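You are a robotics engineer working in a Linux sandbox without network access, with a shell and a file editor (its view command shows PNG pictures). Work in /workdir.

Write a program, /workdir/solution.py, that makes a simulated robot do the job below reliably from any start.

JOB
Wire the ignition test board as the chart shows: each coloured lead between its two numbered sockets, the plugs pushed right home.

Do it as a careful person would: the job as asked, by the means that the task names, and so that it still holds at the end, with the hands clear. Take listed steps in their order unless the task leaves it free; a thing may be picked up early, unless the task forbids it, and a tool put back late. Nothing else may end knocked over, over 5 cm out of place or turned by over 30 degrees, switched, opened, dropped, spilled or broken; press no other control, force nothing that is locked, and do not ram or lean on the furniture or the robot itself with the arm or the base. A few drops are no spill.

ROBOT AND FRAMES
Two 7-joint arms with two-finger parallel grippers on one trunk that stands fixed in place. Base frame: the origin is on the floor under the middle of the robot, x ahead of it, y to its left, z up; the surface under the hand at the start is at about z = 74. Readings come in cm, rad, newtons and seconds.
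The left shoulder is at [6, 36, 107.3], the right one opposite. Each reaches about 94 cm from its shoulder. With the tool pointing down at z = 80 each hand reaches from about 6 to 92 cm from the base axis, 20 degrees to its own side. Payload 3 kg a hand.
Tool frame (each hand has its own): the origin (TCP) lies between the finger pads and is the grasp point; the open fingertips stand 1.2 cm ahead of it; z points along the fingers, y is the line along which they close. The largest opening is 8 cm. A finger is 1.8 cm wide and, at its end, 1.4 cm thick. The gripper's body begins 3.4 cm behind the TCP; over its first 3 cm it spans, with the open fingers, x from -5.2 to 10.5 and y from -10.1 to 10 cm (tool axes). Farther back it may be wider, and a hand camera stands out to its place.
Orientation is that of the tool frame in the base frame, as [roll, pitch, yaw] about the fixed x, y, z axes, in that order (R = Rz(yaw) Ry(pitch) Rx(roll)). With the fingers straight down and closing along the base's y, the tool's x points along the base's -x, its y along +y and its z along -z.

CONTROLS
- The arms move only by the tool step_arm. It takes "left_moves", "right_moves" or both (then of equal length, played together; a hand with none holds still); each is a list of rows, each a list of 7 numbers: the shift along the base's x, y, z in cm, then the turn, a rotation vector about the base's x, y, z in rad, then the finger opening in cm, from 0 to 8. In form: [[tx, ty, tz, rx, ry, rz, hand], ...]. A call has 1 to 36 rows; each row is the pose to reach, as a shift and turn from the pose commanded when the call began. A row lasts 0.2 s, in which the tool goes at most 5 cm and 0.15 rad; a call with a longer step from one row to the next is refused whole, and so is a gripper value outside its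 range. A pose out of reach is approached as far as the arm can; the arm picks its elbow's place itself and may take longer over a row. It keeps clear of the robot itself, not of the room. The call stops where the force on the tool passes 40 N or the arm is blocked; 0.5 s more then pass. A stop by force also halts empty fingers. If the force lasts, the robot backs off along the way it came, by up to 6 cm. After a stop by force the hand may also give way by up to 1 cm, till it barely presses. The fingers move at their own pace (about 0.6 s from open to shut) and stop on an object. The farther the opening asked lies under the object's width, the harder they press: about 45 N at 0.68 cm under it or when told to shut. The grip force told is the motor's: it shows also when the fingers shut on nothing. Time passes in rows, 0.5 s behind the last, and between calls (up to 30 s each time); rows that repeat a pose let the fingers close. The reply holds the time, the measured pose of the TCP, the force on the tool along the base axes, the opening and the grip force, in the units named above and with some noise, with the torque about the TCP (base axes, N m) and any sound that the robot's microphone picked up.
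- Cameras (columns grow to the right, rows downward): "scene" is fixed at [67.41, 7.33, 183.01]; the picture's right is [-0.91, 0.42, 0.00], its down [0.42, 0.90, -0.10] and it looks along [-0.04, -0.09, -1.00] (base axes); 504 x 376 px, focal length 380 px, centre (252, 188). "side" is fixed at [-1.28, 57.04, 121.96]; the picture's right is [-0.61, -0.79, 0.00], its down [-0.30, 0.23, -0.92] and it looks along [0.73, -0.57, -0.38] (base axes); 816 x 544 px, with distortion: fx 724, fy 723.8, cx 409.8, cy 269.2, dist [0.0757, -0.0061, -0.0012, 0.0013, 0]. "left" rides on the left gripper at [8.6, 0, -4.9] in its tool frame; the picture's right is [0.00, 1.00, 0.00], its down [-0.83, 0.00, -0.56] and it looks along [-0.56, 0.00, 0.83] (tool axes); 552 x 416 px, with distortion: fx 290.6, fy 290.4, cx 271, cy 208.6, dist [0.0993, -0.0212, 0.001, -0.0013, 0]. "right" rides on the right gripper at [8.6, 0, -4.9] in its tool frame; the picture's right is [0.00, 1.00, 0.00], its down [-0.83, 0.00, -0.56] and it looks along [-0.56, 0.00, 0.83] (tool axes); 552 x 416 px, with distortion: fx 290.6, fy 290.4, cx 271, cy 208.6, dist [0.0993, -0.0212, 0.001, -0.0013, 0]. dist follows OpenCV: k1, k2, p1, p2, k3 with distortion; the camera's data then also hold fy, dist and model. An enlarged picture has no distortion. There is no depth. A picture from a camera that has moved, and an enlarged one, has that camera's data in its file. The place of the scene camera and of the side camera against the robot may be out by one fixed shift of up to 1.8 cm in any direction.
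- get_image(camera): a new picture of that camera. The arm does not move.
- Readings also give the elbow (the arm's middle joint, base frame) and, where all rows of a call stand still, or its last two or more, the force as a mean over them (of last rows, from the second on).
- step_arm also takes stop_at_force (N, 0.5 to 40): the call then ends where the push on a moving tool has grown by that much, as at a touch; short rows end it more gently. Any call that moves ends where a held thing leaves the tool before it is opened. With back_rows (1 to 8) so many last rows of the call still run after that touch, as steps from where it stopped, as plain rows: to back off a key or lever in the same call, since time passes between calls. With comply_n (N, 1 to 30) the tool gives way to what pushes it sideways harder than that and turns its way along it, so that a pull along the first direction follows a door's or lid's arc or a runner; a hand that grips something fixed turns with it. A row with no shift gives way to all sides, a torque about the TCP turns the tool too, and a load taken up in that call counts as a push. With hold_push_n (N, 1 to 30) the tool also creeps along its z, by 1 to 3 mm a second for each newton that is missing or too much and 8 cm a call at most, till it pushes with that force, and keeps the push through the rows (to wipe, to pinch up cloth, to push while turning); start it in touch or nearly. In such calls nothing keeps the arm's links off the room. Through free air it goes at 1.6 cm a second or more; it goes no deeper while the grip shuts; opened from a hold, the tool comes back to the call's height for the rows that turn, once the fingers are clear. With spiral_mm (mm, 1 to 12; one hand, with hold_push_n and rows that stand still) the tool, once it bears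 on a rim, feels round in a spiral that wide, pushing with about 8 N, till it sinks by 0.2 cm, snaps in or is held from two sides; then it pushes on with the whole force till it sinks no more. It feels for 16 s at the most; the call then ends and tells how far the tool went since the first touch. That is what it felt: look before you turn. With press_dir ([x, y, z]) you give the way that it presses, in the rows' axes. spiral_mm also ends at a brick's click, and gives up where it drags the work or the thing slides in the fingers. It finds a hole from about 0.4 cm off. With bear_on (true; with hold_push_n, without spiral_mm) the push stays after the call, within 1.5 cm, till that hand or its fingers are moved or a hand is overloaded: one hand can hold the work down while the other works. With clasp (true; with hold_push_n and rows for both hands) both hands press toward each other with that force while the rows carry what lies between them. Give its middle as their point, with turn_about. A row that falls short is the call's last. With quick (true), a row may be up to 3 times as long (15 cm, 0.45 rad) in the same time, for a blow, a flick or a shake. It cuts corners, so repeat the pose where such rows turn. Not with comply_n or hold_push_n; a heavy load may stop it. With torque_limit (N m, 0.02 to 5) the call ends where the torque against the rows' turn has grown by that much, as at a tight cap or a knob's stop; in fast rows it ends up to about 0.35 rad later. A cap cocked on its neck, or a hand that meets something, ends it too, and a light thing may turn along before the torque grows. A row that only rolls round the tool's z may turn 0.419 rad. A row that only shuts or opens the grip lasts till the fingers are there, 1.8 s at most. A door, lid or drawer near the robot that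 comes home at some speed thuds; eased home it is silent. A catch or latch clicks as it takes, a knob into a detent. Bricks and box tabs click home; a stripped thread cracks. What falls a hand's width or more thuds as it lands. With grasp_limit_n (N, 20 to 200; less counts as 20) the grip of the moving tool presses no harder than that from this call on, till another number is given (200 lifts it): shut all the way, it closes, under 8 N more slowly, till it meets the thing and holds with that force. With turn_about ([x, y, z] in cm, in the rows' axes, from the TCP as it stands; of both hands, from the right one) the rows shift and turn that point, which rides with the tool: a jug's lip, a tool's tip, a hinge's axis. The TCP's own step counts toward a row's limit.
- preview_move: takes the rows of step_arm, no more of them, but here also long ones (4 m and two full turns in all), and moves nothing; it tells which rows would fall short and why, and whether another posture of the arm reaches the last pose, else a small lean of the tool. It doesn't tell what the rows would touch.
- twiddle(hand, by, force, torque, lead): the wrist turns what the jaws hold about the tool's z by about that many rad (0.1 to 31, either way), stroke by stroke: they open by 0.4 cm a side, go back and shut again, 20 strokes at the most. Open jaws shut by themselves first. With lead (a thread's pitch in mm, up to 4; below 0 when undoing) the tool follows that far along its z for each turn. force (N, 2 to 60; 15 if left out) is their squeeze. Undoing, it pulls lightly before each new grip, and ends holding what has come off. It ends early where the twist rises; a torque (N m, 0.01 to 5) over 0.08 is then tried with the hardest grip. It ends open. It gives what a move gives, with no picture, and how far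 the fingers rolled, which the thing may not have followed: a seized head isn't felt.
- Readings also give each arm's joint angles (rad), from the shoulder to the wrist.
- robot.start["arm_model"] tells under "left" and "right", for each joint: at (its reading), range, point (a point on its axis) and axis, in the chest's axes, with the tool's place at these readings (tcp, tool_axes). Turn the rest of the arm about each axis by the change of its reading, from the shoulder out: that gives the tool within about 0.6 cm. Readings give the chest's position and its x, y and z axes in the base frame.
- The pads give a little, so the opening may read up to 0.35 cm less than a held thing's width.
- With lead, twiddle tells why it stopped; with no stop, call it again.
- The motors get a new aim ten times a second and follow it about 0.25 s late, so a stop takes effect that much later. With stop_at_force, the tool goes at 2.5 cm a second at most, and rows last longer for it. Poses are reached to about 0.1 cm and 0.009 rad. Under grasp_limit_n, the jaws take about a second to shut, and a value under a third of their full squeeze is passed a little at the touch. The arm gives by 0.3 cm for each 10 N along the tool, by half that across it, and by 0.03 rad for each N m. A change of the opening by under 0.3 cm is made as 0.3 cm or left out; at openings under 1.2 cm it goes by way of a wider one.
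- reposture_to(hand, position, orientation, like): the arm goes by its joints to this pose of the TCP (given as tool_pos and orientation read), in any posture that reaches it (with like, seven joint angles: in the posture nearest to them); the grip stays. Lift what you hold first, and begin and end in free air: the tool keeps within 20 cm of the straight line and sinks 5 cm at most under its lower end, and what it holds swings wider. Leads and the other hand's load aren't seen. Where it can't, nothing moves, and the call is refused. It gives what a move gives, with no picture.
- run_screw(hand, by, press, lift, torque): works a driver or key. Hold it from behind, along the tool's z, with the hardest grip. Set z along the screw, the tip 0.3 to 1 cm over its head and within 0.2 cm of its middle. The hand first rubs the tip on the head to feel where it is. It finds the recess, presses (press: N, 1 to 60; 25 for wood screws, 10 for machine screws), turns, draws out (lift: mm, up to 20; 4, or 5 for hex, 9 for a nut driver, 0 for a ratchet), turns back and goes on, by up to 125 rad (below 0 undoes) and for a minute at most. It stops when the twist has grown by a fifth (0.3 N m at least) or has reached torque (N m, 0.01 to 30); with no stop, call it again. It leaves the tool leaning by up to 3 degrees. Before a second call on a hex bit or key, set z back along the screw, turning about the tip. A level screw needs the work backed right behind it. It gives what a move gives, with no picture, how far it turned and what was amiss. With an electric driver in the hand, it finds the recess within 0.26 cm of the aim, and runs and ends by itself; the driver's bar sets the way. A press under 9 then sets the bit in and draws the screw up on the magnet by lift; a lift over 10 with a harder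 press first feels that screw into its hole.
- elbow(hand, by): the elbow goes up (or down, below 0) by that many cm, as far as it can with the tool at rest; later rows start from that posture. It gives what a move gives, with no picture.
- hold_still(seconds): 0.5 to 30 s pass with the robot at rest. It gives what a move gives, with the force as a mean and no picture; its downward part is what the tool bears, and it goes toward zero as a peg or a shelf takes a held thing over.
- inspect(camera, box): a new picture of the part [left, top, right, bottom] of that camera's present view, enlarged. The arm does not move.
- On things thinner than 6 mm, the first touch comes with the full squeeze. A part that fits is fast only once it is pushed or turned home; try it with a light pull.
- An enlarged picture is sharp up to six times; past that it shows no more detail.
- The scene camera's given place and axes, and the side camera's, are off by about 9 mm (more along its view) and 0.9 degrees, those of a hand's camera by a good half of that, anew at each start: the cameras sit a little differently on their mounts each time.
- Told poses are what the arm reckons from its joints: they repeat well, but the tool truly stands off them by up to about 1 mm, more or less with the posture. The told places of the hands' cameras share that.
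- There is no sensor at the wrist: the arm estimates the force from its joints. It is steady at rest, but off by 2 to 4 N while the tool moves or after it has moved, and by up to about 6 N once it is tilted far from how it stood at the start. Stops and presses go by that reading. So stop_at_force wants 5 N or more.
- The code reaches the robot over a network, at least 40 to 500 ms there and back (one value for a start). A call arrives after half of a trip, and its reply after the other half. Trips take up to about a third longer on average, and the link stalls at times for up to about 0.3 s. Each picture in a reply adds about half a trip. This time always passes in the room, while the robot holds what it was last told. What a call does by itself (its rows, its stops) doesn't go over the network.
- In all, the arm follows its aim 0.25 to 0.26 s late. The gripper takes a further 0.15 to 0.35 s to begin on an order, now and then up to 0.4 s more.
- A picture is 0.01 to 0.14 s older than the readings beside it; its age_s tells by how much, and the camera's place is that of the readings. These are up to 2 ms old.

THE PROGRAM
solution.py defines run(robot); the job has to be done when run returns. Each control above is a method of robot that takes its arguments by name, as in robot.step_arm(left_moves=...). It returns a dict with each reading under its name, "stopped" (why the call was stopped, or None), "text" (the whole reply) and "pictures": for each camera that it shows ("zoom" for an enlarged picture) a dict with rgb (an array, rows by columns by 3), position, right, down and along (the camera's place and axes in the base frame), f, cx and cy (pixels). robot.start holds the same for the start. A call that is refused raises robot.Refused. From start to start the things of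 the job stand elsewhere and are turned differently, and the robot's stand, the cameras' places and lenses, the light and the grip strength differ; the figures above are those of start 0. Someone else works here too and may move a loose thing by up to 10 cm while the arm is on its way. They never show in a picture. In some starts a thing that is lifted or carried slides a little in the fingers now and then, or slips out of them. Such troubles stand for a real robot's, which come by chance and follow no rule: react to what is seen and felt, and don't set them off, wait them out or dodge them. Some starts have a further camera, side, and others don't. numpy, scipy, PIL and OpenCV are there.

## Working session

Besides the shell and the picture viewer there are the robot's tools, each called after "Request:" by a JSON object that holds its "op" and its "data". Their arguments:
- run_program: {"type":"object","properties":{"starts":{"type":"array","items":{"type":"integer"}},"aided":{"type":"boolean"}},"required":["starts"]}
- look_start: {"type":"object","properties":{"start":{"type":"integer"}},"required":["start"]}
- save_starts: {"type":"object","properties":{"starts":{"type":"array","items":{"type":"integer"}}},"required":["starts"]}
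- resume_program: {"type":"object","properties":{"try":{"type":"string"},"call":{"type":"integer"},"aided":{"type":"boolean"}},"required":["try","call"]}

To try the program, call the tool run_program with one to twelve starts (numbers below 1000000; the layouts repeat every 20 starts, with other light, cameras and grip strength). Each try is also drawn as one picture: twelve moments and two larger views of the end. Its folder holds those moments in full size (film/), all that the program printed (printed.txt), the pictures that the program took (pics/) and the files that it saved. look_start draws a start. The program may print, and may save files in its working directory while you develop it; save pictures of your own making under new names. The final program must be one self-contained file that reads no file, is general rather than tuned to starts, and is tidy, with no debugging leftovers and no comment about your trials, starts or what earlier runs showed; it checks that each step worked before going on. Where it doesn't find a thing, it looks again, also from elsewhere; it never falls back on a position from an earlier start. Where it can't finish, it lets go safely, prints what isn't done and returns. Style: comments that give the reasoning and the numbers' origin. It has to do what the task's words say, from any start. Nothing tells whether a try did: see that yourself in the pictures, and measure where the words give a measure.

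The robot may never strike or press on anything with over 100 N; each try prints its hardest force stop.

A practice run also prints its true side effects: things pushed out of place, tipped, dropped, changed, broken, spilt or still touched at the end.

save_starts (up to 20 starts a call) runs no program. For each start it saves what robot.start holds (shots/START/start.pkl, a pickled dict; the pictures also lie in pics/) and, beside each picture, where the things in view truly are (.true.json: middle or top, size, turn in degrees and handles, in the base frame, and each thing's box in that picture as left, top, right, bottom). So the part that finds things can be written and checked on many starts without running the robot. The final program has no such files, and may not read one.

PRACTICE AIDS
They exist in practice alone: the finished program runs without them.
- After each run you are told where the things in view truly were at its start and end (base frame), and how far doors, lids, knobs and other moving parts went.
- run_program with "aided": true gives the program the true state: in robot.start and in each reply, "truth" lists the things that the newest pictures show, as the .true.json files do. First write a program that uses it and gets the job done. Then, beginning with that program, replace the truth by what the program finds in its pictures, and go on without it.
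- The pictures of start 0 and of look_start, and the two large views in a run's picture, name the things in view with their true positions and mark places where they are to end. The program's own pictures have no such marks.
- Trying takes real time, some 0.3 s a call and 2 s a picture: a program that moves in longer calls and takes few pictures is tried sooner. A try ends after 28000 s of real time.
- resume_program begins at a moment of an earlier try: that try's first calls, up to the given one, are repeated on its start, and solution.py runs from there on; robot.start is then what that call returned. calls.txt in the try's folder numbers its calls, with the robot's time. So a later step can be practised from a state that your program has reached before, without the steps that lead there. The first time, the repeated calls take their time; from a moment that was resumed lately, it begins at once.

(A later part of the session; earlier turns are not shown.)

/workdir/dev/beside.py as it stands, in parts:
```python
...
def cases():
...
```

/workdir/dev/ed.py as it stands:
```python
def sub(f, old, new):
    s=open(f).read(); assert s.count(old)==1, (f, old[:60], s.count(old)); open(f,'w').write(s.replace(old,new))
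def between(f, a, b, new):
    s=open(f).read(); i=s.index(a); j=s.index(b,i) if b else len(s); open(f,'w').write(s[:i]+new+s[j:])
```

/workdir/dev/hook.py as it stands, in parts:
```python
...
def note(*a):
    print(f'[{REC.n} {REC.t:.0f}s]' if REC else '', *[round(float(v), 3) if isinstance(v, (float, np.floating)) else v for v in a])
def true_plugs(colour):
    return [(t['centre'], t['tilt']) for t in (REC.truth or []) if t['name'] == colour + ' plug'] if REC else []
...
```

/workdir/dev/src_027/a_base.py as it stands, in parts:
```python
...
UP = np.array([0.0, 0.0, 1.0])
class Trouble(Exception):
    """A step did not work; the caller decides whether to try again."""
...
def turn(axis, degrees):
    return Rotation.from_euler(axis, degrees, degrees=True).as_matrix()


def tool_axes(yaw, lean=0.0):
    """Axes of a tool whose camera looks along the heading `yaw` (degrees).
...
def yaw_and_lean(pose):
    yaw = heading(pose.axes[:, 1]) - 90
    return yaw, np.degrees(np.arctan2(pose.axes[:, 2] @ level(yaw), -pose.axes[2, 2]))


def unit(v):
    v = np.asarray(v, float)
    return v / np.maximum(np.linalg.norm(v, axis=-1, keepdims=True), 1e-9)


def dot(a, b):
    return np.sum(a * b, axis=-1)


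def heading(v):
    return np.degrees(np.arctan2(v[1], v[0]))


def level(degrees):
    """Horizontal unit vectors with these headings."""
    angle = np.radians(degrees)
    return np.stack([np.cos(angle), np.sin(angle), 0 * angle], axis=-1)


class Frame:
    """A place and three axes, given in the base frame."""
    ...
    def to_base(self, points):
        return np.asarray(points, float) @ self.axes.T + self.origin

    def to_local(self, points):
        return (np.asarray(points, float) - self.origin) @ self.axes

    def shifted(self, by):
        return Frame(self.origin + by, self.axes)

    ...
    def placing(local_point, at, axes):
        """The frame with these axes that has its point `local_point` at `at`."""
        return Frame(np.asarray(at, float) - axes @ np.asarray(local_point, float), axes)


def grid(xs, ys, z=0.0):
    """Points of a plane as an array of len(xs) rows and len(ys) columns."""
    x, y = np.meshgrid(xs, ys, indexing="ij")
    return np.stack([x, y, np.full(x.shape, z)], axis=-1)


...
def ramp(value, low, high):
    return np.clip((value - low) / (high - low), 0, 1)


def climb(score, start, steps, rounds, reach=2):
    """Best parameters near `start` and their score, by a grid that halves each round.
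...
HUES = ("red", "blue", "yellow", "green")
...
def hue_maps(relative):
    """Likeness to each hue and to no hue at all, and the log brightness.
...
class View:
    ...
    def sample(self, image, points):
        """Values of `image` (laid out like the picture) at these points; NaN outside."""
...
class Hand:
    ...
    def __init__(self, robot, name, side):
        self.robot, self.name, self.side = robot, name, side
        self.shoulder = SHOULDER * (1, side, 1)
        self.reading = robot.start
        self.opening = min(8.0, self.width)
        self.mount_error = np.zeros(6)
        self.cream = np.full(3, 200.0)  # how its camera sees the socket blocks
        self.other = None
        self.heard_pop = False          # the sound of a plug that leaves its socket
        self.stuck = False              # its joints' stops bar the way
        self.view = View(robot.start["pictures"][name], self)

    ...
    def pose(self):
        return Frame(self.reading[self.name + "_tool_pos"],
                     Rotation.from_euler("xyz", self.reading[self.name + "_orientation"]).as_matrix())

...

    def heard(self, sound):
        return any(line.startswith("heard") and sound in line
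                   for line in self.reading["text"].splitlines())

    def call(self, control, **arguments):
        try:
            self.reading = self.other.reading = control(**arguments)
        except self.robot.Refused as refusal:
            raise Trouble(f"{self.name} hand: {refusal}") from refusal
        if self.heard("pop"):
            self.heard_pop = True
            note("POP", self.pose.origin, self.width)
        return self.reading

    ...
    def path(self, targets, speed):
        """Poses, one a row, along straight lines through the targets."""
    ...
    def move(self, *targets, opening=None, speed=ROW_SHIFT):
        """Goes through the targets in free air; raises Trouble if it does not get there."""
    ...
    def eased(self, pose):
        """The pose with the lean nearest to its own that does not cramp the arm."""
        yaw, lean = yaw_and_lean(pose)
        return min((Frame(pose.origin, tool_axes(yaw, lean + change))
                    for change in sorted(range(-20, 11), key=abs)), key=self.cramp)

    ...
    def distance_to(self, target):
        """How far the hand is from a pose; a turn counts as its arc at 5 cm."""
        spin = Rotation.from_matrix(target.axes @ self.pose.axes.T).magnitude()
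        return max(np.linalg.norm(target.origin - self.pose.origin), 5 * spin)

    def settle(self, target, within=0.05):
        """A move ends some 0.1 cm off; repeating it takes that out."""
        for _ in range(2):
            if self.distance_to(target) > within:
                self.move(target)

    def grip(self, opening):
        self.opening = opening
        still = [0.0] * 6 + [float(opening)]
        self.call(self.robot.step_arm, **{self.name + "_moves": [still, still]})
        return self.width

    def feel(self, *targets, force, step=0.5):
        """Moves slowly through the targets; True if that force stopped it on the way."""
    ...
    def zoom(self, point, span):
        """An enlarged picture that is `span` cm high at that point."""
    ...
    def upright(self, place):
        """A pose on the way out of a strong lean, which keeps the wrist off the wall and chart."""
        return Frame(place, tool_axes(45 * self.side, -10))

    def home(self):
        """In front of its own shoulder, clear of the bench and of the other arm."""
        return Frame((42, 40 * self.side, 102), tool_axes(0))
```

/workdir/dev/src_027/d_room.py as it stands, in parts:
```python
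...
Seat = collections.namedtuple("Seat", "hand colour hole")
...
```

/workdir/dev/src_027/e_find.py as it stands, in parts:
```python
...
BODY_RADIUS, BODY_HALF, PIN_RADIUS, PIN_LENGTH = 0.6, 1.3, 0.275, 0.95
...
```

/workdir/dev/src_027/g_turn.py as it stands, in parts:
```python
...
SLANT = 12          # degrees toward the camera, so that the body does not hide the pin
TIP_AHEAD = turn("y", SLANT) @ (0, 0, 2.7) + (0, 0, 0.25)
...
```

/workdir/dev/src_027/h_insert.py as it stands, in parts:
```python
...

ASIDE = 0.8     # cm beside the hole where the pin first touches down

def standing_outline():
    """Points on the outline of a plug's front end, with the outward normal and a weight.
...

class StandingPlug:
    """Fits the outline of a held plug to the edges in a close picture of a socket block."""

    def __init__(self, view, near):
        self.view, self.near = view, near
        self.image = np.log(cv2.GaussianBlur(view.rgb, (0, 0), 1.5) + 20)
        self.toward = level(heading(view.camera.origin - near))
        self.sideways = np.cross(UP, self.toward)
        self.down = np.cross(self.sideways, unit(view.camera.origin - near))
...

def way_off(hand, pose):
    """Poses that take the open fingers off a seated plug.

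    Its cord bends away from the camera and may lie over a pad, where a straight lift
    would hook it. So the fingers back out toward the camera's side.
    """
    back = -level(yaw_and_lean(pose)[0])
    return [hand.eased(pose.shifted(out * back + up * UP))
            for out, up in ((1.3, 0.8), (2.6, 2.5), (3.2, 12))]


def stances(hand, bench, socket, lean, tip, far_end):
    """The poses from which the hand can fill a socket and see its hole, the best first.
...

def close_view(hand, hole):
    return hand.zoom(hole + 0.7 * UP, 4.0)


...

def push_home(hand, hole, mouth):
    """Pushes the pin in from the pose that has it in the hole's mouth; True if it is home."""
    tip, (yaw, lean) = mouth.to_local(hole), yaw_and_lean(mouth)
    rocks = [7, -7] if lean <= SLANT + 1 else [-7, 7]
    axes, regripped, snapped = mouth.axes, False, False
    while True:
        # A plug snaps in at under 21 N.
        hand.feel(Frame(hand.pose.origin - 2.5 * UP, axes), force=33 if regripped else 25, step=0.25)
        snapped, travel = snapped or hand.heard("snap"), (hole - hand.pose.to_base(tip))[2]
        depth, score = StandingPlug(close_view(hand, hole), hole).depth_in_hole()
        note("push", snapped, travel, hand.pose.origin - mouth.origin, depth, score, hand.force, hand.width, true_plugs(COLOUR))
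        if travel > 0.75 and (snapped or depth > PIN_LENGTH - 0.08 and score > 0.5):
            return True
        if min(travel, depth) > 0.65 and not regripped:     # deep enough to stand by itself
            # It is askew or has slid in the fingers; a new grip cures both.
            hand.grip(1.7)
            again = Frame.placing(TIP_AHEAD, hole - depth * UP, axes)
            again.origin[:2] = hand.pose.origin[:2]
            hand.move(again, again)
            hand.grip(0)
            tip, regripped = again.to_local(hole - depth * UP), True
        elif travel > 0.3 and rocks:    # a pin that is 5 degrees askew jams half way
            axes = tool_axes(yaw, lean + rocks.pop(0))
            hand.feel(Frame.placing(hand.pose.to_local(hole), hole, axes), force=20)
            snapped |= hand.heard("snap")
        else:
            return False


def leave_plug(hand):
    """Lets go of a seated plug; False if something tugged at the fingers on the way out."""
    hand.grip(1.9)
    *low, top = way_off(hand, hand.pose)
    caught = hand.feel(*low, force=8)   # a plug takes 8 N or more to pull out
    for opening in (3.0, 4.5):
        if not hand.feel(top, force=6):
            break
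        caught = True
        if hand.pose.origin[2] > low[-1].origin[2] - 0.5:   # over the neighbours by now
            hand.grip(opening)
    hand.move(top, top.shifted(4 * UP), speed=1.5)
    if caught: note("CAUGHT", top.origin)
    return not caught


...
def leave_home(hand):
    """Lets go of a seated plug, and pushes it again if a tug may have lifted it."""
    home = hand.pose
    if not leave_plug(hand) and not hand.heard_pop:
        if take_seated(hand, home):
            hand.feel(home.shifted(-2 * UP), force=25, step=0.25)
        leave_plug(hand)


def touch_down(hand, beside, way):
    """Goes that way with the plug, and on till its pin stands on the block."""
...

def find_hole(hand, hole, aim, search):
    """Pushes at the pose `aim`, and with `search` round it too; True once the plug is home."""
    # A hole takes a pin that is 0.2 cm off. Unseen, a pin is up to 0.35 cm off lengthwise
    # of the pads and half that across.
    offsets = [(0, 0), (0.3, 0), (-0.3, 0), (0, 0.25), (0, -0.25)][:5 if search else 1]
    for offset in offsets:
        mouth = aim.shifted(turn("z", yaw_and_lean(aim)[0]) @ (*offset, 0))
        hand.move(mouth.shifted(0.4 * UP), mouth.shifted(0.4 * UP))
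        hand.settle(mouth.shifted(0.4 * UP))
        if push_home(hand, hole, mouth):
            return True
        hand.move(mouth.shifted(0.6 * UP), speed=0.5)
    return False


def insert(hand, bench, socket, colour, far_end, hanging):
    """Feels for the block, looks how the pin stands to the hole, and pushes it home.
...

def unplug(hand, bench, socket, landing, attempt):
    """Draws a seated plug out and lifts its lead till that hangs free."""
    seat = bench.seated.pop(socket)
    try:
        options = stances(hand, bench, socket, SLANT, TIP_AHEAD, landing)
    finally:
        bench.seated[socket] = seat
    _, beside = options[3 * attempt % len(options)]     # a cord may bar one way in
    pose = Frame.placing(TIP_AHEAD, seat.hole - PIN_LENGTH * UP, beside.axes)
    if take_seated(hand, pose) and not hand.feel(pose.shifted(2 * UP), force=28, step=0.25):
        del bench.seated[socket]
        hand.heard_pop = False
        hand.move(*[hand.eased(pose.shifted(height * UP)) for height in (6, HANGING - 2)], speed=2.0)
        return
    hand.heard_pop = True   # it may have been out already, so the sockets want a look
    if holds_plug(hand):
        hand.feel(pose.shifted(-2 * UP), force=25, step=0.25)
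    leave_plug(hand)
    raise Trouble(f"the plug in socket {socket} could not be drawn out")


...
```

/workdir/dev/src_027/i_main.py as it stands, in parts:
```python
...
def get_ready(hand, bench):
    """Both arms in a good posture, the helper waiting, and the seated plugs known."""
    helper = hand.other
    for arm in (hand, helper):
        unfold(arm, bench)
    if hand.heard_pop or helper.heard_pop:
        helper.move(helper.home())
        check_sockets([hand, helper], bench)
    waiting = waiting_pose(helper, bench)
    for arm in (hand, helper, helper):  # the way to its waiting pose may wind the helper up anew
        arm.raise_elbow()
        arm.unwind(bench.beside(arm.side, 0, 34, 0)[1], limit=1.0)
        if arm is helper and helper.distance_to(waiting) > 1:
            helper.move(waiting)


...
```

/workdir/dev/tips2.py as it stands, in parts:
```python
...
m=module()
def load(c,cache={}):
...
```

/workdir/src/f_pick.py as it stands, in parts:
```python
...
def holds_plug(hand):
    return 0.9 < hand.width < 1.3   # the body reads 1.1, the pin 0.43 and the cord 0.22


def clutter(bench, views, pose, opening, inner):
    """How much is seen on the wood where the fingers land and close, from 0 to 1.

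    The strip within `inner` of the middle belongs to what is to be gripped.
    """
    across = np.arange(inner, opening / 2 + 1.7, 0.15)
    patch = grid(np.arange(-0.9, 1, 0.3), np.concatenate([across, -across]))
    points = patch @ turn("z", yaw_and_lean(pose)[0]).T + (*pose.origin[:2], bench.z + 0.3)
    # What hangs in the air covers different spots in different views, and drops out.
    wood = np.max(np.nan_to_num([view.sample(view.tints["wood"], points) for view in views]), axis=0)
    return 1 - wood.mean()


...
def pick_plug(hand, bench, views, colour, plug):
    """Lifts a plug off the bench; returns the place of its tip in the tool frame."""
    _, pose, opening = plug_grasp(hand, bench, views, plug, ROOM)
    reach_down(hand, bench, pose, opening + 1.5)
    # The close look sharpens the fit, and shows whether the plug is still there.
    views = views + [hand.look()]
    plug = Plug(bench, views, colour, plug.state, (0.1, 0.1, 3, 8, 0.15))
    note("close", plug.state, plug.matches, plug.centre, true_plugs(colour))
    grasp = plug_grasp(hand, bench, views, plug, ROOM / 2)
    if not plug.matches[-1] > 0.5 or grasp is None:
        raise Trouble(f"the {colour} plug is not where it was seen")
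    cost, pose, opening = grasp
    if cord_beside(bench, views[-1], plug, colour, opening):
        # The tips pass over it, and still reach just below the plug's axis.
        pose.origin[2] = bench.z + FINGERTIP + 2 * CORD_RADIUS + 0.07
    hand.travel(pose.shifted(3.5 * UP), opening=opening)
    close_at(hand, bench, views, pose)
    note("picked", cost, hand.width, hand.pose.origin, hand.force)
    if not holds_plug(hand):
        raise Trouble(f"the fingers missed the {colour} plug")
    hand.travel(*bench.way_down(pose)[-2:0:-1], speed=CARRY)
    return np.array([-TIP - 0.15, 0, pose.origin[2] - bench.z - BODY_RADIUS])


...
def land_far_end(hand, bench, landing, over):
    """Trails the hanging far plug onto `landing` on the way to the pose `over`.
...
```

```bash
cd /workdir && python3 - <<'E'
import sys; sys.path.insert(0,'dev')
from ed import *
f='src/h_insert.py'
between(f,"class StandingPlug:","def way_off(",'''class CloseLook:
    """Fits outlines to the edges in a close picture of a socket block and the held plug."""

    def __init__(self, view, hole):
        self.view, self.hole = view, hole
        self.image = np.log(cv2.GaussianBlur(view.rgb, (0, 0), 1.5) + 20)
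        self.toward = level(heading(view.camera.origin - hole))
        self.sideways = np.cross(UP, self.toward)
        self.down = np.cross(self.sideways, unit(view.camera.origin - hole))

    def steps(self, points, across):
        """The change in log colour across these points."""
        outside, inside = (self.view.sample(self.image, points + k * across) for k in (1, -1))
        return np.nan_to_num(outside - inside)

    def plug_score(self, tips, tilts, gap, body_only=False):
        """Edge strength along the outline, from 0 to 1; a tilt leans it from the camera."""
        places, normals, weights = standing_outline()
        weights = weights * (places[:, 0] >= PIN_LENGTH * body_only)
        cos, sin = (f(np.radians(tilts))[:, None] for f in (np.cos, np.sin))
        basis = np.stack([cos * UP - sin * self.toward, self.sideways + 0 * cos,
                          cos * self.toward + sin * UP], axis=1)
        across = gap * normals @ np.array([self.sideways, self.down])
        step = np.linalg.norm(self.steps(tips[:, None] + places @ basis, across), axis=-1)
        return step / (step + 0.25) @ weights / weights.sum()

    def hole_seen(self):
        """The hole's middle by its rim; where a cord hides most of that, the surveyed one."""
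        ring = level(np.arange(0, 360, 12))

        def score(shifts):
            rims = self.hole + (shifts @ np.eye(2, 3))[:, None] + HOLE_RADIUS * ring
            step = np.maximum(self.steps(rims, 0.05 * ring).mean(axis=-1), 0)
            # The survey is good to about 0.1 cm, so an edge far from it is something else.
            return (step / (step + 0.1)).mean(axis=1) - 1.5 * dot(shifts, shifts)

        shift, value = climb(score, (0, 0), (0.03, 0.03), 3, reach=12)
        return self.hole + shift @ np.eye(2, 3) * (value > 0.55)  # a full rim scores 0.7 to 0.9

    def plug_on_block(self, near):
        """Tip, tilt and score of a plug that stands on the block, where its height is known."""
        def tips(trials):
            return near + trials[..., :2] @ np.array([self.toward, self.sideways])

        def score(trials, gap):
            # It tilts about the pads, 2.7 cm over the tip, and is gripped to within 0.25 cm.
            slide = abs(trials[:, 0] - 2.7 * np.radians(trials[:, 2]))
            return (self.plug_score(tips(trials), trials[:, 2], gap)
                    - 0.002 * abs(trials[:, 2]) - 0.25 * np.maximum(slide - 0.25, 0))

        best, _ = climb(lambda trials: score(trials, 0.035), (0, 0, 0), (0.09, 0.03, 2.5), 1, 14)
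        best, value = climb(lambda trials: score(trials, 0.02), best, (0.04, 0.015, 1.5), 3)
        return tips(best), best[2], value

    def depth_in_hole(self):
        """How deep the pin is in the hole, from where the body's rim is seen, and the score."""
        def score(trials):
            return self.plug_score(self.hole + trials @ np.array([-UP, self.sideways]),
                                   np.zeros(len(trials)), 0.025, body_only=True)

        best, value = climb(score, (0.5, 0), (0.03, 0.006), 2, reach=21)
        return best[0], value

    def body_colour(self, tip):
        """The colour of the plug, from the side that faces the camera."""
        side = grid(np.linspace(-0.3, 0.3, 7), np.linspace(1.2, 2.0, 7))[..., :2]
        patch = tip + 0.5 * self.toward + side @ np.array([self.sideways, UP])
        rgb = np.nanmedian(self.view.sample(self.view.rgb, patch), axis=(0, 1))
        hues, light = hue_maps(rgb / self.view.hand.cream)
        note("body", {k: round(float(v), 2) for k, v in hues.items() if v > 0}, light)
        best = max(HUES, key=hues.get)
        return best if hues[best] > 0.5 else "white" if light > -1.4 else "black"


def look_closely(hand, hole):
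    return CloseLook(hand.zoom(hole + 0.7 * UP, 4.0), hole)


''')
sub(f,"ASIDE = 0.8     # cm beside the hole where the pin first touches down","HOLE_RADIUS = 0.36  # with its metal rim, measured in pictures\nASIDE = 0.8         # cm beside the hole where the pin first touches down")
between(f,"def close_view(","def push_home(","")
E
cat > /tmp/cmp.py <<'E'
import sys; sys.path.insert(0,'/workdir/dev')
from tips2 import *
m.note=lambda *a:None
def work(c):
    v,hand,hole=load(c); L=m.CloseLook(v,hole); yaw=m.yaw_and_lean(hand.pose)[0]
    if c['k']: return None
    e=hand.pose.to_base(m.TIP_AHEAD); near=np.array([*e[:2],hole[2]])
    p,t,s=L.plug_on_block(near); return np.r_[((p-e)@m.turn('z',yaw))[:2],t,s,(L.hole_seen()-hole)[:2]]
if __name__=='__main__':
    C=[c for c in cases() if c['k']==0]
    with mp.Pool(6) as p: O=np.array(p.map(work,C,chunksize=8))
    for c,o in zip(C,O):
        if abs(o[2]-c['tilt'])>1.5 or np.hypot(*(o[:2]-c['off'][:2]))>.08 or abs(o[2])>3 or o[3]<.52: print(c['run'][:3],c['run'][9:],c['n'],c['colour'],c['off'][:2],c['tilt'],c['score'],'->',o.round(2),c['ok'])
    S=np.array([c['seen'] is not None for c in C]); d=np.linalg.norm(O[S,4:]-[c['seen'][:2] for c in C if c['seen'] is not None],axis=1); print(len(C),np.percentile(d,[50,90,99,100]),(O[:,4]==0).sum(),(~S).sum(),(O[S,4:]-[c['seen'][:2] for c in C if c['seen'] is not None]).mean(0))
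E
python3 /tmp/cmp.py
```

```text
016 1008 394 yellow [0.39, 0.007] -0.375 0.452 -> [ 0.4   0.01 -1.5   0.42  0.04  0.01] False
016 1010 308 green [0.021, -0.033] 0.125 0.616 -> [-0.09 -0.03  3.62  0.59  0.   -0.02] True
016 1010 350 green [-0.017, -0.076] 0.375 0.571 -> [-0.13 -0.08  3.88  0.55  0.   -0.04] True
016 1010 428 yellow [-0.148, -0.04] 4.75 0.588 -> [-0.13 -0.05  4.75  0.58 -0.06 -0.03] False
016 1014 86 blue [-0.115, -0.076] -0.375 0.614 -> [-0.22 -0.08  3.12  0.6  -0.08 -0.06] True
016 1014 127 blue [-0.176, -0.065] 5.0 0.574 -> [-0.17 -0.06  5.    0.58 -0.06 -0.01] False
016 1014 552 black [0.191, -0.033] 1.0 0.555 -> [ 0.18 -0.02 -1.    0.55  0.    0.03] True
016 1018 499 black [0.13, 0.016] -6.875 0.401 -> [-0.08  0.06 -0.38  0.39 -0.08 -0.04] False
016 1018 556 black [0.99, 0.055] -24.25 0.367 -> [  1.     0.01 -25.     0.36   0.     0.  ] False
016 1018 610 black [1.22, 0.061] -18.125 0.345 -> [  1.19   0.02 -19.12   0.33   0.     0.  ] False
016 1018 664 black [0.03, 0.053] -1.125 0.402 -> [ 0.28  0.   -8.    0.41 -0.09  0.04] False
016 1019 563 black [-0.02, 0.026] 0.375 0.617 -> [-0.02  0.03 -1.88  0.62 -0.2   0.06] True
020 1012 416 yellow [0.16, 0.008] -8.875 0.499 -> [ 0.16  0.01 -9.25  0.5   0.05 -0.02] False
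020 1012 601 black [-0.04, 0.014] -0.625 0.516 -> [-0.03  0.01  1.5   0.52  0.15 -0.02] False
020 1017 317 green [-0.13, 0.046] 6.0 0.578 -> [-0.13  0.04  5.62  0.58 -0.08  0.03] False
020 1028 472 black [0.742, -0.059] -16.875 0.589 -> [  0.75  -0.08 -16.88   0.57   0.     0.  ] False
020 1028 518 black [-0.128, -0.056] 20.375 0.548 -> [ 0.8  -0.08 -7.38  0.39  0.01 -0.03] False
020 1038 154 white [-0.278, 0.116] 7.125 0.552 -> [-0.28  0.11  7.12  0.54 -0.01  0.1 ] False
020 1038 540 yellow [0.078, 0.073] -0.75 0.45 -> [ 0.13  0.07 -3.38  0.45  0.    0.  ] False
020 1039 528 yellow [0.01, 0.064] -6.125 0.542 -> [ 0.    0.06 -5.38  0.53  0.06  0.03] False
024 1002 370 green [0.03, 0.012] 3.0 0.585 -> [0.02 0.01 3.38 0.59 0.   0.05] True
024 1003 193 red [-0.295, 0.087] 4.75 0.609 -> [-0.3   0.09  4.75  0.6   0.02  0.02] False
024 1004 460 yellow [-0.24, 0.02] 6.375 0.559 -> [-0.24  0.03  6.    0.56  0.    0.  ] False
024 1006 393 yellow [0.25, 0.073] -2.5 0.53 -> [ 0.26  0.07 -3.12  0.54  0.    0.05] False
024 1006 518 black [0.36, 0.055] -0.75 0.556 -> [ 0.36  0.06 -2.5   0.56  0.    0.  ] True
024 1007 399 green [-0.16, 0.019] 3.875 0.582 -> [-0.16  0.02  3.5   0.57 -0.01 -0.04] False
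024 1011 114 blue [0.066, 0.093] 2.875 0.573 -> [0.06 0.09 3.25 0.57 0.   0.06] True
024 1011 280 white [-0.054, 0.084] 1.625 0.5 -> [-0.17  0.09  6.38  0.48 -0.02  0.06] False
024 1059 441 black [0.49, -0.007] 19.5 0.358 -> [0.06 0.02 4.   0.33 0.   0.  ] False
024 1059 489 yellow [0.093, 0.051] 17.875 0.585 -> [ 0.16  0.05 -4.62  0.58  0.    0.  ] False
027 2008 345 green [0.56, -0.015] -10.0 0.563 -> [  0.56  -0.02 -10.38   0.57   0.     0.  ] False
027 2008 542 black [0.342, 0.033] -9.25 0.525 -> [ 0.35  0.07 -7.88  0.56  0.    0.  ] False
027 2009 230 white [0.078, -0.066] 5.375 0.543 -> [ 0.2  -0.08  1.    0.56  0.08  0.02] False
027 2009 523 black [-0.089, 0.054] -1.125 0.577 -> [-0.11  0.05  1.75  0.58  0.07  0.04] True
027 2010 386 yellow [0.139, 0.04] -13.125 0.506 -> [-0.05  0.03 -6.5   0.43  0.08  0.07] False
027 2011 154 blue [-0.139, -0.099] 4.375 0.629 -> [-0.14 -0.11  4.25  0.64  0.04 -0.04] False
027 2011 411 yellow [0.04, 0.014] 16.875 0.598 -> [ 0.1   0.02 -3.25  0.47  0.    0.06] False
027 2011 449 yellow [0.081, 0.04] -4.25 0.547 -> [ 0.08  0.03 -3.62  0.55  0.    0.05] False
027 2011 590 black [0.101, 0.043] 0.75 0.629 -> [ 0.09  0.04 -0.88  0.64  0.    0.06] True
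027 2012 488 black [-0.25, 0.04] 6.375 0.582 -> [-0.24  0.05  6.38  0.6  -0.01  0.05] False
027 2013 152 red [-0.081, 0.078] 4.625 0.578 -> [-0.09  0.07  5.    0.58  0.02  0.09] False
027 2013 288 white [-0.021, 0.116] 5.75 0.658 -> [-0.02  0.1   5.38  0.66  0.02  0.14] False
027 2013 377 green [0.02, 0.008] 0.0 0.532 -> [ 0.03  0.01  0.    0.52  0.04 -0.04] True
027 2013 473 black [-0.051, 0.021] -0.25 0.516 -> [-0.05  0.02 -0.25  0.51  0.01 -0.02] True
027 2013 513 yellow [-0.131, 0.026] -6.375 0.511 -> [-0.31  0.02 -0.12  0.45  0.02 -0.02] False
027 2014 227 red [1.23, 0.057] -33.5 0.418 -> [  0.42   0.07 -11.5    0.38   0.     0.  ] False
027 2014 393 yellow [0.03, -0.012] 0.0 0.582 -> [  0.45  -0.07 -12.5    0.5   -0.01  -0.03] False
027 2015 147 blue [1.143, 0.116] -7.625 0.496 -> [-0.04  0.13 -4.62  0.54  0.05  0.09] False
027 2015 652 black [-0.022, 0.25] 6.375 0.561 -> [0.11 0.22 1.5  0.6  0.   0.  ] False
027 2016 210 blue [-0.048, 0.058] 0.0 0.581 -> [-0.17  0.05  3.88  0.57  0.02  0.08] True
027 2016 356 white [-0.928, 0.094] 21.375 0.478 -> [ 0.17  0.05 -4.62  0.48  0.    0.  ] False
027 2018 413 yellow [-0.001, -0.037] 0.75 0.553 -> [ 0.31 -0.03 -8.62  0.55  0.    0.  ] False
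027 2019 74 blue [-0.359, 0.122] 4.0 0.611 -> [-0.35  0.11  3.5   0.62 -0.15  0.04] False
027 2019 253 white [-0.05, 0.135] -0.25 0.586 -> [-0.18  0.12  4.25  0.54 -0.03  0.04] True
027 2019 450 black [0.17, 0.004] 1.875 0.566 -> [ 0.17  0.01 -0.12  0.58  0.06 -0.04] True
027 2019 490 yellow [0.24, 0.006] -5.0 0.576 -> [ 0.23  0.01 -4.    0.57  0.02 -0.01] False
433 [0.026 0.078 0.138 0.49 ] 45 25 [-0.017  0.013]
```

```bash
cd /workdir && python3 - <<'E'
import sys; sys.path.insert(0,'dev')
from ed import *
f='src/h_insert.py'
sub(f,'''    def __init__(self, view, hole):
        self.view, self.hole = view, hole
        self.image = np.log(cv2.GaussianBlur(view.rgb, (0, 0), 1.5) + 20)
        self.toward = level(heading(view.camera.origin - hole))
        self.sideways = np.cross(UP, self.toward)
        self.down = np.cross(self.sideways, unit(view.camera.origin - hole))
''','''    def __init__(self, view, hole, pin):
        """`pin` is where on the block the pin is expected."""
        self.view, self.hole, self.pin = view, hole, pin
        self.image = np.log(cv2.GaussianBlur(view.rgb, (0, 0), 1.5) + 20)
        self.toward = level(heading(view.camera.origin - pin))
        self.sideways = np.cross(UP, self.toward)
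        self.down = np.cross(self.sideways, unit(view.camera.origin - pin))
''')
sub(f,"def plug_on_block(self, near):","def plug_on_block(self):")
sub(f,"return near + trials[..., :2]","return self.pin + trials[..., :2]")
sub(f,'''            # It tilts about the pads, 2.7 cm over the tip, and is gripped to within 0.25 cm.
            slide = abs(trials[:, 0] - 2.7 * np.radians(trials[:, 2]))
            return (self.plug_score(tips(trials), trials[:, 2], gap)
                    - 0.002 * abs(trials[:, 2]) - 0.25 * np.maximum(slide - 0.25, 0))
''','''            # It is gripped to within 0.25 cm and 2 degrees, unless its cord has turned it
            # about the pads, 2.7 cm over the tip.
            tilts = trials[:, 2]
            slide = abs(trials[:, 0] - 2.7 * np.radians(tilts))
            return (self.plug_score(tips(trials), tilts, gap) - 0.25 * np.maximum(slide - 0.25, 0)
                    - 0.002 * abs(tilts) - 0.02 * ramp(abs(tilts), 2, 4))
''')
sub(f,'''def look_closely(hand, hole):
    return CloseLook(hand.zoom(hole + 0.7 * UP, 4.0), hole)''','''def look_closely(hand, hole, pin):
    return CloseLook(hand.zoom(hole + 0.7 * UP, 4.0), hole, pin)''')
sub('/tmp/cmp.py',"L=m.CloseLook(v,hole); ","")
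sub('/tmp/cmp.py',"p,t,s=L.plug_on_block(near)","L=m.CloseLook(v,hole,near); p,t,s=L.plug_on_block()")
E
python3 /tmp/cmp.py
```

```text
016 1008 394 yellow [0.39, 0.007] -0.375 0.452 -> [ 0.4   0.   -1.5   0.43  0.04  0.01] False
016 1010 428 yellow [-0.148, -0.04] 4.75 0.588 -> [-0.15 -0.04  4.75  0.57 -0.06 -0.03] False
016 1014 127 blue [-0.176, -0.065] 5.0 0.574 -> [-0.05 -0.06  0.38  0.6  -0.06 -0.01] False
016 1018 499 black [0.13, 0.016] -6.875 0.401 -> [-0.08  0.06 -0.38  0.4  -0.08 -0.04] False
016 1018 556 black [0.99, 0.055] -24.25 0.367 -> [  0.99   0.06 -24.25   0.35   0.     0.  ] False
016 1018 610 black [1.22, 0.061] -18.125 0.345 -> [  1.24   0.06 -22.25   0.31   0.     0.  ] False
016 1018 664 black [0.03, 0.053] -1.125 0.402 -> [ 0.03  0.05 -1.12  0.4  -0.09  0.04] False
020 1012 416 yellow [0.16, 0.008] -8.875 0.499 -> [ 0.14  0.   -1.    0.49  0.05 -0.02] False
020 1012 601 black [-0.04, 0.014] -0.625 0.516 -> [-0.04  0.01  1.5   0.52  0.15 -0.02] False
020 1017 317 green [-0.13, 0.046] 6.0 0.578 -> [ 0.    0.05  1.12  0.61 -0.08  0.03] False
020 1028 472 black [0.742, -0.059] -16.875 0.589 -> [  0.74  -0.06 -16.88   0.57   0.     0.  ] False
020 1028 518 black [-0.128, -0.056] 20.375 0.548 -> [  0.91  -0.06 -14.75   0.37   0.01  -0.03] False
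020 1038 154 white [-0.278, 0.116] 7.125 0.552 -> [-0.28  0.12  7.12  0.53 -0.01  0.1 ] False
020 1038 540 yellow [0.078, 0.073] -0.75 0.45 -> [ 0.08  0.07 -0.75  0.45  0.    0.  ] False
020 1039 528 yellow [0.01, 0.064] -6.125 0.542 -> [ 0.    0.06 -5.75  0.52  0.06  0.03] False
024 1002 249 white [-0.071, -0.074] 1.0 0.517 -> [-0.07 -0.07  1.    0.52  0.02 -0.03] True
024 1003 193 red [-0.295, 0.087] 4.75 0.609 -> [-0.29  0.09  4.75  0.59  0.02  0.02] False
024 1004 460 yellow [-0.24, 0.02] 6.375 0.559 -> [-0.03  0.02 -0.25  0.58  0.    0.  ] False
024 1006 518 black [0.36, 0.055] -0.75 0.556 -> [ 0.36  0.06 -2.5   0.54  0.    0.  ] True
024 1007 273 white [0.02, -0.06] 2.125 0.579 -> [ 0.02 -0.06  0.25  0.56 -0.02 -0.04] True
024 1007 399 green [-0.16, 0.019] 3.875 0.582 -> [-0.03  0.02 -0.62  0.61 -0.01 -0.04] False
024 1011 280 white [-0.054, 0.084] 1.625 0.5 -> [-0.05  0.08  1.88  0.5  -0.02  0.06] False
024 1059 441 black [0.49, -0.007] 19.5 0.358 -> [0.07 0.02 0.25 0.33 0.   0.  ] False
024 1059 489 yellow [0.093, 0.051] 17.875 0.585 -> [ 0.15  0.05 -3.75  0.57  0.    0.  ] False
027 2008 345 green [0.56, -0.015] -10.0 0.563 -> [  0.56  -0.02 -10.     0.54   0.     0.  ] False
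027 2008 542 black [0.342, 0.033] -9.25 0.525 -> [ 0.34  0.03 -9.25  0.5   0.    0.  ] False
027 2009 230 white [0.078, -0.066] 5.375 0.543 -> [ 0.21 -0.07  0.75  0.56  0.08  0.02] False
027 2010 386 yellow [0.139, 0.04] -13.125 0.506 -> [ 0.79  0.03 -8.12  0.4   0.08  0.07] False
027 2011 154 blue [-0.139, -0.099] 4.375 0.629 -> [-0.14 -0.1   4.38  0.61  0.04 -0.04] False
027 2011 411 yellow [0.04, 0.014] 16.875 0.598 -> [ 0.1   0.02 -1.5   0.46  0.    0.06] False
027 2012 488 black [-0.25, 0.04] 6.375 0.582 -> [-0.09  0.04  1.12  0.61 -0.01  0.05] False
027 2013 152 red [-0.081, 0.078] 4.625 0.578 -> [-0.07  0.07  3.5   0.56  0.02  0.09] False
027 2013 288 white [-0.021, 0.116] 5.75 0.658 -> [-0.02  0.12  5.38  0.64  0.02  0.14] False
027 2013 473 black [-0.051, 0.021] -0.25 0.516 -> [-0.05  0.02 -0.25  0.52  0.01 -0.02] True
027 2013 513 yellow [-0.131, 0.026] -6.375 0.511 -> [-0.32  0.02  1.    0.45  0.02 -0.02] False
027 2014 227 red [1.23, 0.057] -33.5 0.418 -> [0.04 0.08 0.25 0.38 0.   0.  ] False
027 2015 147 blue [1.143, 0.116] -7.625 0.496 -> [-0.04  0.12 -4.62  0.49  0.05  0.09] False
027 2015 652 black [-0.022, 0.25] 6.375 0.561 -> [0.11 0.21 2.12 0.58 0.   0.  ] False
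027 2016 356 white [-0.928, 0.094] 21.375 0.478 -> [ 0.05  0.06 -1.    0.49  0.    0.  ] False
027 2019 490 yellow [0.24, 0.006] -5.0 0.576 -> [ 0.24  0.01 -5.    0.56  0.02 -0.01] False
433 [0.026 0.078 0.138 0.49 ] 45 25 [-0.017  0.013]
```

```bash
cd /workdir && python3 - <<'E'
import sys; sys.path.insert(0,'dev')
from ed import *
f='src/h_insert.py'
sub(f,'''        best, _ = climb(lambda trials: score(trials, 0.035), (0, 0, 0), (0.09, 0.03, 2.5), 1, 14)
        best, value = climb(lambda trials: score(trials, 0.02), best, (0.04, 0.015, 1.5), 3)
        return tips(best), best[2], value
''','''        def fit(steps, reach):
            rough, _ = climb(lambda trials: score(trials, 0.035), (0, 0, 0), steps, 1, reach)
            return climb(lambda trials: score(trials, 0.02), rough, (0.04, 0.015, 1.5), 3)

        # The wide search is coarse, and may step over the likeliest answer.
        best, value = max(fit((0.04, 0.03, 0.3), 8), fit((0.09, 0.03, 2.5), 14),
                          key=lambda found: found[1])
        return tips(best), best[2], value
''')
E
python3 /tmp/cmp.py
```

```text
016 1008 394 yellow [0.39, 0.007] -0.375 0.452 -> [ 0.4   0.   -1.5   0.43  0.04  0.01] False
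016 1010 428 yellow [-0.148, -0.04] 4.75 0.588 -> [-0.15 -0.04  4.75  0.57 -0.06 -0.03] False
016 1014 127 blue [-0.176, -0.065] 5.0 0.574 -> [-0.05 -0.06  0.38  0.6  -0.06 -0.01] False
016 1018 499 black [0.13, 0.016] -6.875 0.401 -> [-0.08  0.06 -0.38  0.4  -0.08 -0.04] False
016 1018 556 black [0.99, 0.055] -24.25 0.367 -> [  0.99   0.06 -24.25   0.35   0.     0.  ] False
016 1018 610 black [1.22, 0.061] -18.125 0.345 -> [  1.24   0.06 -22.25   0.31   0.     0.  ] False
016 1018 664 black [0.03, 0.053] -1.125 0.402 -> [ 0.03  0.05 -1.12  0.4  -0.09  0.04] False
020 1012 416 yellow [0.16, 0.008] -8.875 0.499 -> [ 0.14  0.   -0.67  0.49  0.05 -0.02] False
020 1012 601 black [-0.04, 0.014] -0.625 0.516 -> [-0.04  0.01  1.5   0.52  0.15 -0.02] False
020 1017 317 green [-0.13, 0.046] 6.0 0.578 -> [ 0.    0.05  1.12  0.61 -0.08  0.03] False
020 1028 472 black [0.742, -0.059] -16.875 0.589 -> [  0.74  -0.06 -16.88   0.57   0.     0.  ] False
020 1028 518 black [-0.128, -0.056] 20.375 0.548 -> [-0.06 -0.06  0.52  0.44  0.01 -0.03] False
020 1028 552 black [-0.0, 0.007] 0.875 0.578 -> [-0.    0.01 -1.5   0.58  0.   -0.04] True
020 1038 154 white [-0.278, 0.116] 7.125 0.552 -> [-0.28  0.12  7.12  0.53 -0.01  0.1 ] False
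020 1038 540 yellow [0.078, 0.073] -0.75 0.45 -> [ 0.12  0.07 -2.02  0.45  0.    0.  ] False
020 1039 528 yellow [0.01, 0.064] -6.125 0.542 -> [ 0.    0.06 -5.75  0.52  0.06  0.03] False
024 1002 249 white [-0.071, -0.074] 1.0 0.517 -> [-0.07 -0.07  1.12  0.52  0.02 -0.03] True
024 1003 193 red [-0.295, 0.087] 4.75 0.609 -> [-0.29  0.09  4.65  0.59  0.02  0.02] False
024 1004 460 yellow [-0.24, 0.02] 6.375 0.559 -> [-0.03  0.02 -0.25  0.58  0.    0.  ] False
024 1007 399 green [-0.16, 0.019] 3.875 0.582 -> [-0.03  0.02 -0.62  0.61 -0.01 -0.04] False
024 1011 280 white [-0.054, 0.084] 1.625 0.5 -> [-0.05  0.08  1.88  0.5  -0.02  0.06] False
024 1059 441 black [0.49, -0.007] 19.5 0.358 -> [0.07 0.02 0.25 0.33 0.   0.  ] False
024 1059 489 yellow [0.093, 0.051] 17.875 0.585 -> [0.15 0.06 2.17 0.57 0.   0.  ] False
027 2008 345 green [0.56, -0.015] -10.0 0.563 -> [  0.56  -0.02 -10.     0.54   0.     0.  ] False
027 2008 542 black [0.342, 0.033] -9.25 0.525 -> [ 0.34  0.08 -7.65  0.52  0.    0.  ] False
027 2009 230 white [0.078, -0.066] 5.375 0.543 -> [ 0.21 -0.07  0.75  0.56  0.08  0.02] False
027 2010 386 yellow [0.139, 0.04] -13.125 0.506 -> [ 0.79  0.03 -8.12  0.4   0.08  0.07] False
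027 2011 154 blue [-0.139, -0.099] 4.375 0.629 -> [-0.14 -0.1   4.38  0.61  0.04 -0.04] False
027 2011 411 yellow [0.04, 0.014] 16.875 0.598 -> [ 0.1   0.02 -1.72  0.46  0.    0.06] False
027 2012 488 black [-0.25, 0.04] 6.375 0.582 -> [-0.09  0.04  1.12  0.61 -0.01  0.05] False
027 2013 152 red [-0.081, 0.078] 4.625 0.578 -> [-0.08  0.08  4.72  0.56  0.02  0.09] False
027 2013 288 white [-0.021, 0.116] 5.75 0.658 -> [-0.02  0.12  5.4   0.64  0.02  0.14] False
027 2013 473 black [-0.051, 0.021] -0.25 0.516 -> [-0.05  0.02 -0.25  0.52  0.01 -0.02] True
027 2013 513 yellow [-0.131, 0.026] -6.375 0.511 -> [-0.32  0.02  1.12  0.45  0.02 -0.02] False
027 2014 227 red [1.23, 0.057] -33.5 0.418 -> [ 0.05  0.08 -0.08  0.38  0.    0.  ] False
027 2015 147 blue [1.143, 0.116] -7.625 0.496 -> [-0.04  0.12 -4.62  0.49  0.05  0.09] False
027 2015 652 black [-0.022, 0.25] 6.375 0.561 -> [0.11 0.21 1.88 0.58 0.   0.  ] False
027 2016 356 white [-0.928, 0.094] 21.375 0.478 -> [ 0.05  0.06 -1.    0.49  0.    0.  ] False
027 2019 490 yellow [0.24, 0.006] -5.0 0.576 -> [ 0.24  0.01 -4.8   0.56  0.02 -0.01] False
433 [0.026 0.078 0.138 0.49 ] 45 25 [-0.017  0.013]
```

```bash
cd /workdir && python3 - <<'E'
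import sys; sys.path.insert(0,'dev')
from ed import *
f='src/h_insert.py'
between(f,"def push_home(","def leave_plug(",'''def push_home(hand, hole, mouth):
    """Pushes the pin in from the pose that has it in the hole's mouth; True if it is home."""
    tip, (yaw, lean) = mouth.to_local(hole), yaw_and_lean(mouth)
    rocks = [7, -7] if lean <= SLANT + 1 else [-7, 7]
    axes, regripped = mouth.axes, False
    hand.sounds.discard("snap")
    while True:
        # A plug snaps in at under 21 N, about 0.2 cm before it is right home.
        hand.feel(Frame(hand.pose.origin - 2.5 * UP, axes), force=33 if regripped else 25, step=0.25)
        snapped, travel = "snap" in hand.sounds, (hole - hand.pose.to_base(tip))[2]
        depth, score = look_closely(hand, hole, hole).depth_in_hole()
        note("push", snapped, travel, hand.pose.origin - mouth.origin, depth, score, hand.force, hand.width, true_plugs(COLOUR))
        seen_home = travel > 0.75 and depth > PIN_LENGTH - 0.08 and score > 0.5
        if seen_home or snapped and (travel > PIN_LENGTH - 0.07 or regripped):
            return True
        if not regripped and (snapped or min(travel, depth) > 0.65):    # it stands by itself
            # It is askew or has slid in the fingers; a new grip cures both.
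            hand.grip(1.7)
            again = Frame.placing(TIP_AHEAD, hole - 0.7 * UP, axes)
            again.origin[:2] = hand.pose.origin[:2]
            hand.move(again, again)
            hand.grip(0)
            tip, regripped = again.to_local(hole - 0.7 * UP), True
        elif travel > 0.3 and rocks:    # a pin that is 5 degrees askew jams half way
            axes = tool_axes(yaw, lean + rocks.pop(0))
            hand.feel(Frame.placing(hand.pose.to_local(hole), hole, axes), force=20)
        else:
            return False


''')
between(f,"def find_hole(","def unplug(",'''def find_hole(hand, hole, aim):
    """Pushes at the pose `aim`, and if need be round it; True once the plug is home."""
    # A hole takes a pin that is 0.2 cm off. Unseen, a pin is up to 0.35 cm off lengthwise
    # of the pads and half that across.
    for offset in ((0, 0), (-0.3, 0), (0.3, 0), (0, 0.25), (0, -0.25)):
        mouth = aim.shifted(turn("z", yaw_and_lean(aim)[0]) @ (*offset, 0))
        hand.move(mouth.shifted(0.4 * UP), mouth.shifted(0.4 * UP))
        hand.settle(mouth.shifted(0.4 * UP))
        check_grip(hand)
        if push_home(hand, hole, mouth):
            return True
        hand.move(mouth.shifted(0.6 * UP), speed=0.5)
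    return False


def insert(hand, bench, socket, colour, far_end, hanging):
    """Feels for the block, looks how the pin stands to the hole, and pushes it home.

    `far_end` is where the lead's other plug is, or where it is to land if it is `hanging`.
    """
    hole, lean, tip = bench.hole(socket), SLANT, TIP_AHEAD
    failed, searches, wrong_colour = [], 0, 0   # `failed` has the headings that did not work
    for attempt in range(6):
        yaw, beside = min(stances(hand, bench, socket, lean, tip, far_end),
                          key=lambda stance: sum(abs(stance[0] - other) < 25 for other in failed))
        way = [hand.eased(beside.shifted(height * UP)) for height in (13, 6)]
        if attempt == 0 and hanging:
            land_far_end(hand, bench, far_end, way.pop(0))
        elif attempt == 0:
            way.insert(0, hand.upright((hand.pose.origin + way[0].origin) / 2))
        elif hand.distance_to(beside) > 3:
            way = [hand.eased(hand.pose.shifted(height * UP)) for height in (5, 12)] + way
        else:
            way = []
        try:
            touch_down(hand, beside, way)
        except OutOfReach:
            note("REACH", yaw)
            failed.append(yaw)
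            continue
        touching = hand.pose
        expected = touching.to_base(tip)
        close = look_closely(hand, hole, np.array([*expected[:2], hole[2]]))
        seen, (place, tilt, score) = close.hole_seen(), close.plug_on_block()
        note("tip", seen - hole, (place - expected) @ turn("z", yaw), expected[2] - hole[2], tilt, score, hand.width, true_plugs(COLOUR))
        hand.move(touching.shifted(0.45 * UP))
        if expected[2] - hole[2] > 0.9:     # it stands on a cord or on another plug
            failed.append(yaw)
            continue
        # A clear view scores over 0.55. A cord in front can fake a tilt at up to 0.57.
        if score < (0.58 if abs(tilt) > 3 and not searches else 0.5):
            place = close.pin
        elif close.body_colour(place) != colour:
            wrong_colour += 1   # once, it may be another cord that crosses in front
            if wrong_colour > 1:
                raise Trouble(f"the plug in the hand is not {colour}")
            failed.append(yaw)
            continue
        elif abs(tilt) > 3:     # more would jam the pin half way
            tip, lean = touching.to_local(place), lean + tilt
            if not -15 < lean < 25:
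                raise Trouble("the plug has turned too far in the fingers")
            continue
        if find_hole(hand, seen, Frame(touching.origin + seen - place, beside.axes)):
            bench.seated[socket] = Seat(hand, colour, seen)
            leave_home(hand)
            return
        failed.append(yaw)
        searches += 1
        if searches == 2:   # by now the plug sits badly in the fingers
            break
    raise Trouble(f"the pin did not go into socket {socket}")


''')
sub(f,'''    if not holds_plug(hand):
        raise Trouble("the plug slipped out")
    if not hand.feel(beside''','''    check_grip(hand)
    if not hand.feel(beside''')
sub(f,"if not leave_plug(hand) and not hand.heard_pop:",'if not leave_plug(hand) and "pop" not in hand.sounds:')
sub(f,'''        hand.heard_pop = False
        hand.move(*[''','''        hand.sounds.discard("pop")
        hand.move(*[''')
sub(f,"    hand.heard_pop = True   # it may",'    hand.sounds.add("pop")  # it may')
sub(f,"        hand.heard_pop = False\n    for socket, seat","        hand.sounds.clear()\n    for socket, seat")
f='src/f_pick.py'
sub(f,'''def clutter(''','''def check_grip(hand):
    if not holds_plug(hand):
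        raise Trouble("the plug slipped out")


def clutter(''')
sub(f,'''    if not holds_plug(hand):
        raise Trouble("the plug slipped out")
    hand.travel(over''','''    check_grip(hand)
    hand.travel(over''')
sub('src/g_turn.py','''    if not holds_plug(hand):
        raise Trouble("the plug slipped out")
''','''    check_grip(hand)
''')
sub('src/i_main.py',"if hand.heard_pop or helper.heard_pop:",'if "pop" in hand.sounds | helper.sounds:')
f='src/a_base.py'
sub(f,"        self.heard_pop = False          # the sound of a plug that leaves its socket\n",'        self.sounds = set()             # a plug goes in with a "snap" and out with a "pop"\n')
between(f,"    def heard(self, sound):","    def call(","")
sub(f,'''        if self.heard("pop"):
            self.heard_pop = True
            note("POP", self.pose.origin, self.width)
''','''        for line in self.reading["text"].splitlines():
            if line.startswith("heard"):
                self.sounds |= {sound for sound in ("snap", "pop") if sound in line}
                note("HEARD", line, self.pose.origin, self.width)
''')
E
grep -n "heard" src/*.py; grep -h "heard" -a runs/027_*/rec.pkl | grep -a -o "heard[a-z: ,;]*" | sort | uniq -c
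```

```text
src/a_base.py:285:            if line.startswith("heard"):
    145 heard
    144 heard: snap
      1 heard: thud
```

```bash
cd /workdir && sed -i 's/# A plug snaps in at under 21 N, about 0.2 cm before it is right home./# A plug snaps in at under 21 N, up to 0.3 cm before it is right home./' src/h_insert.py && sh dev/build.sh && python3 -m pyflakes solution.py 2>&1 | head
```

```text
python3.13: No module named pyflakes
```

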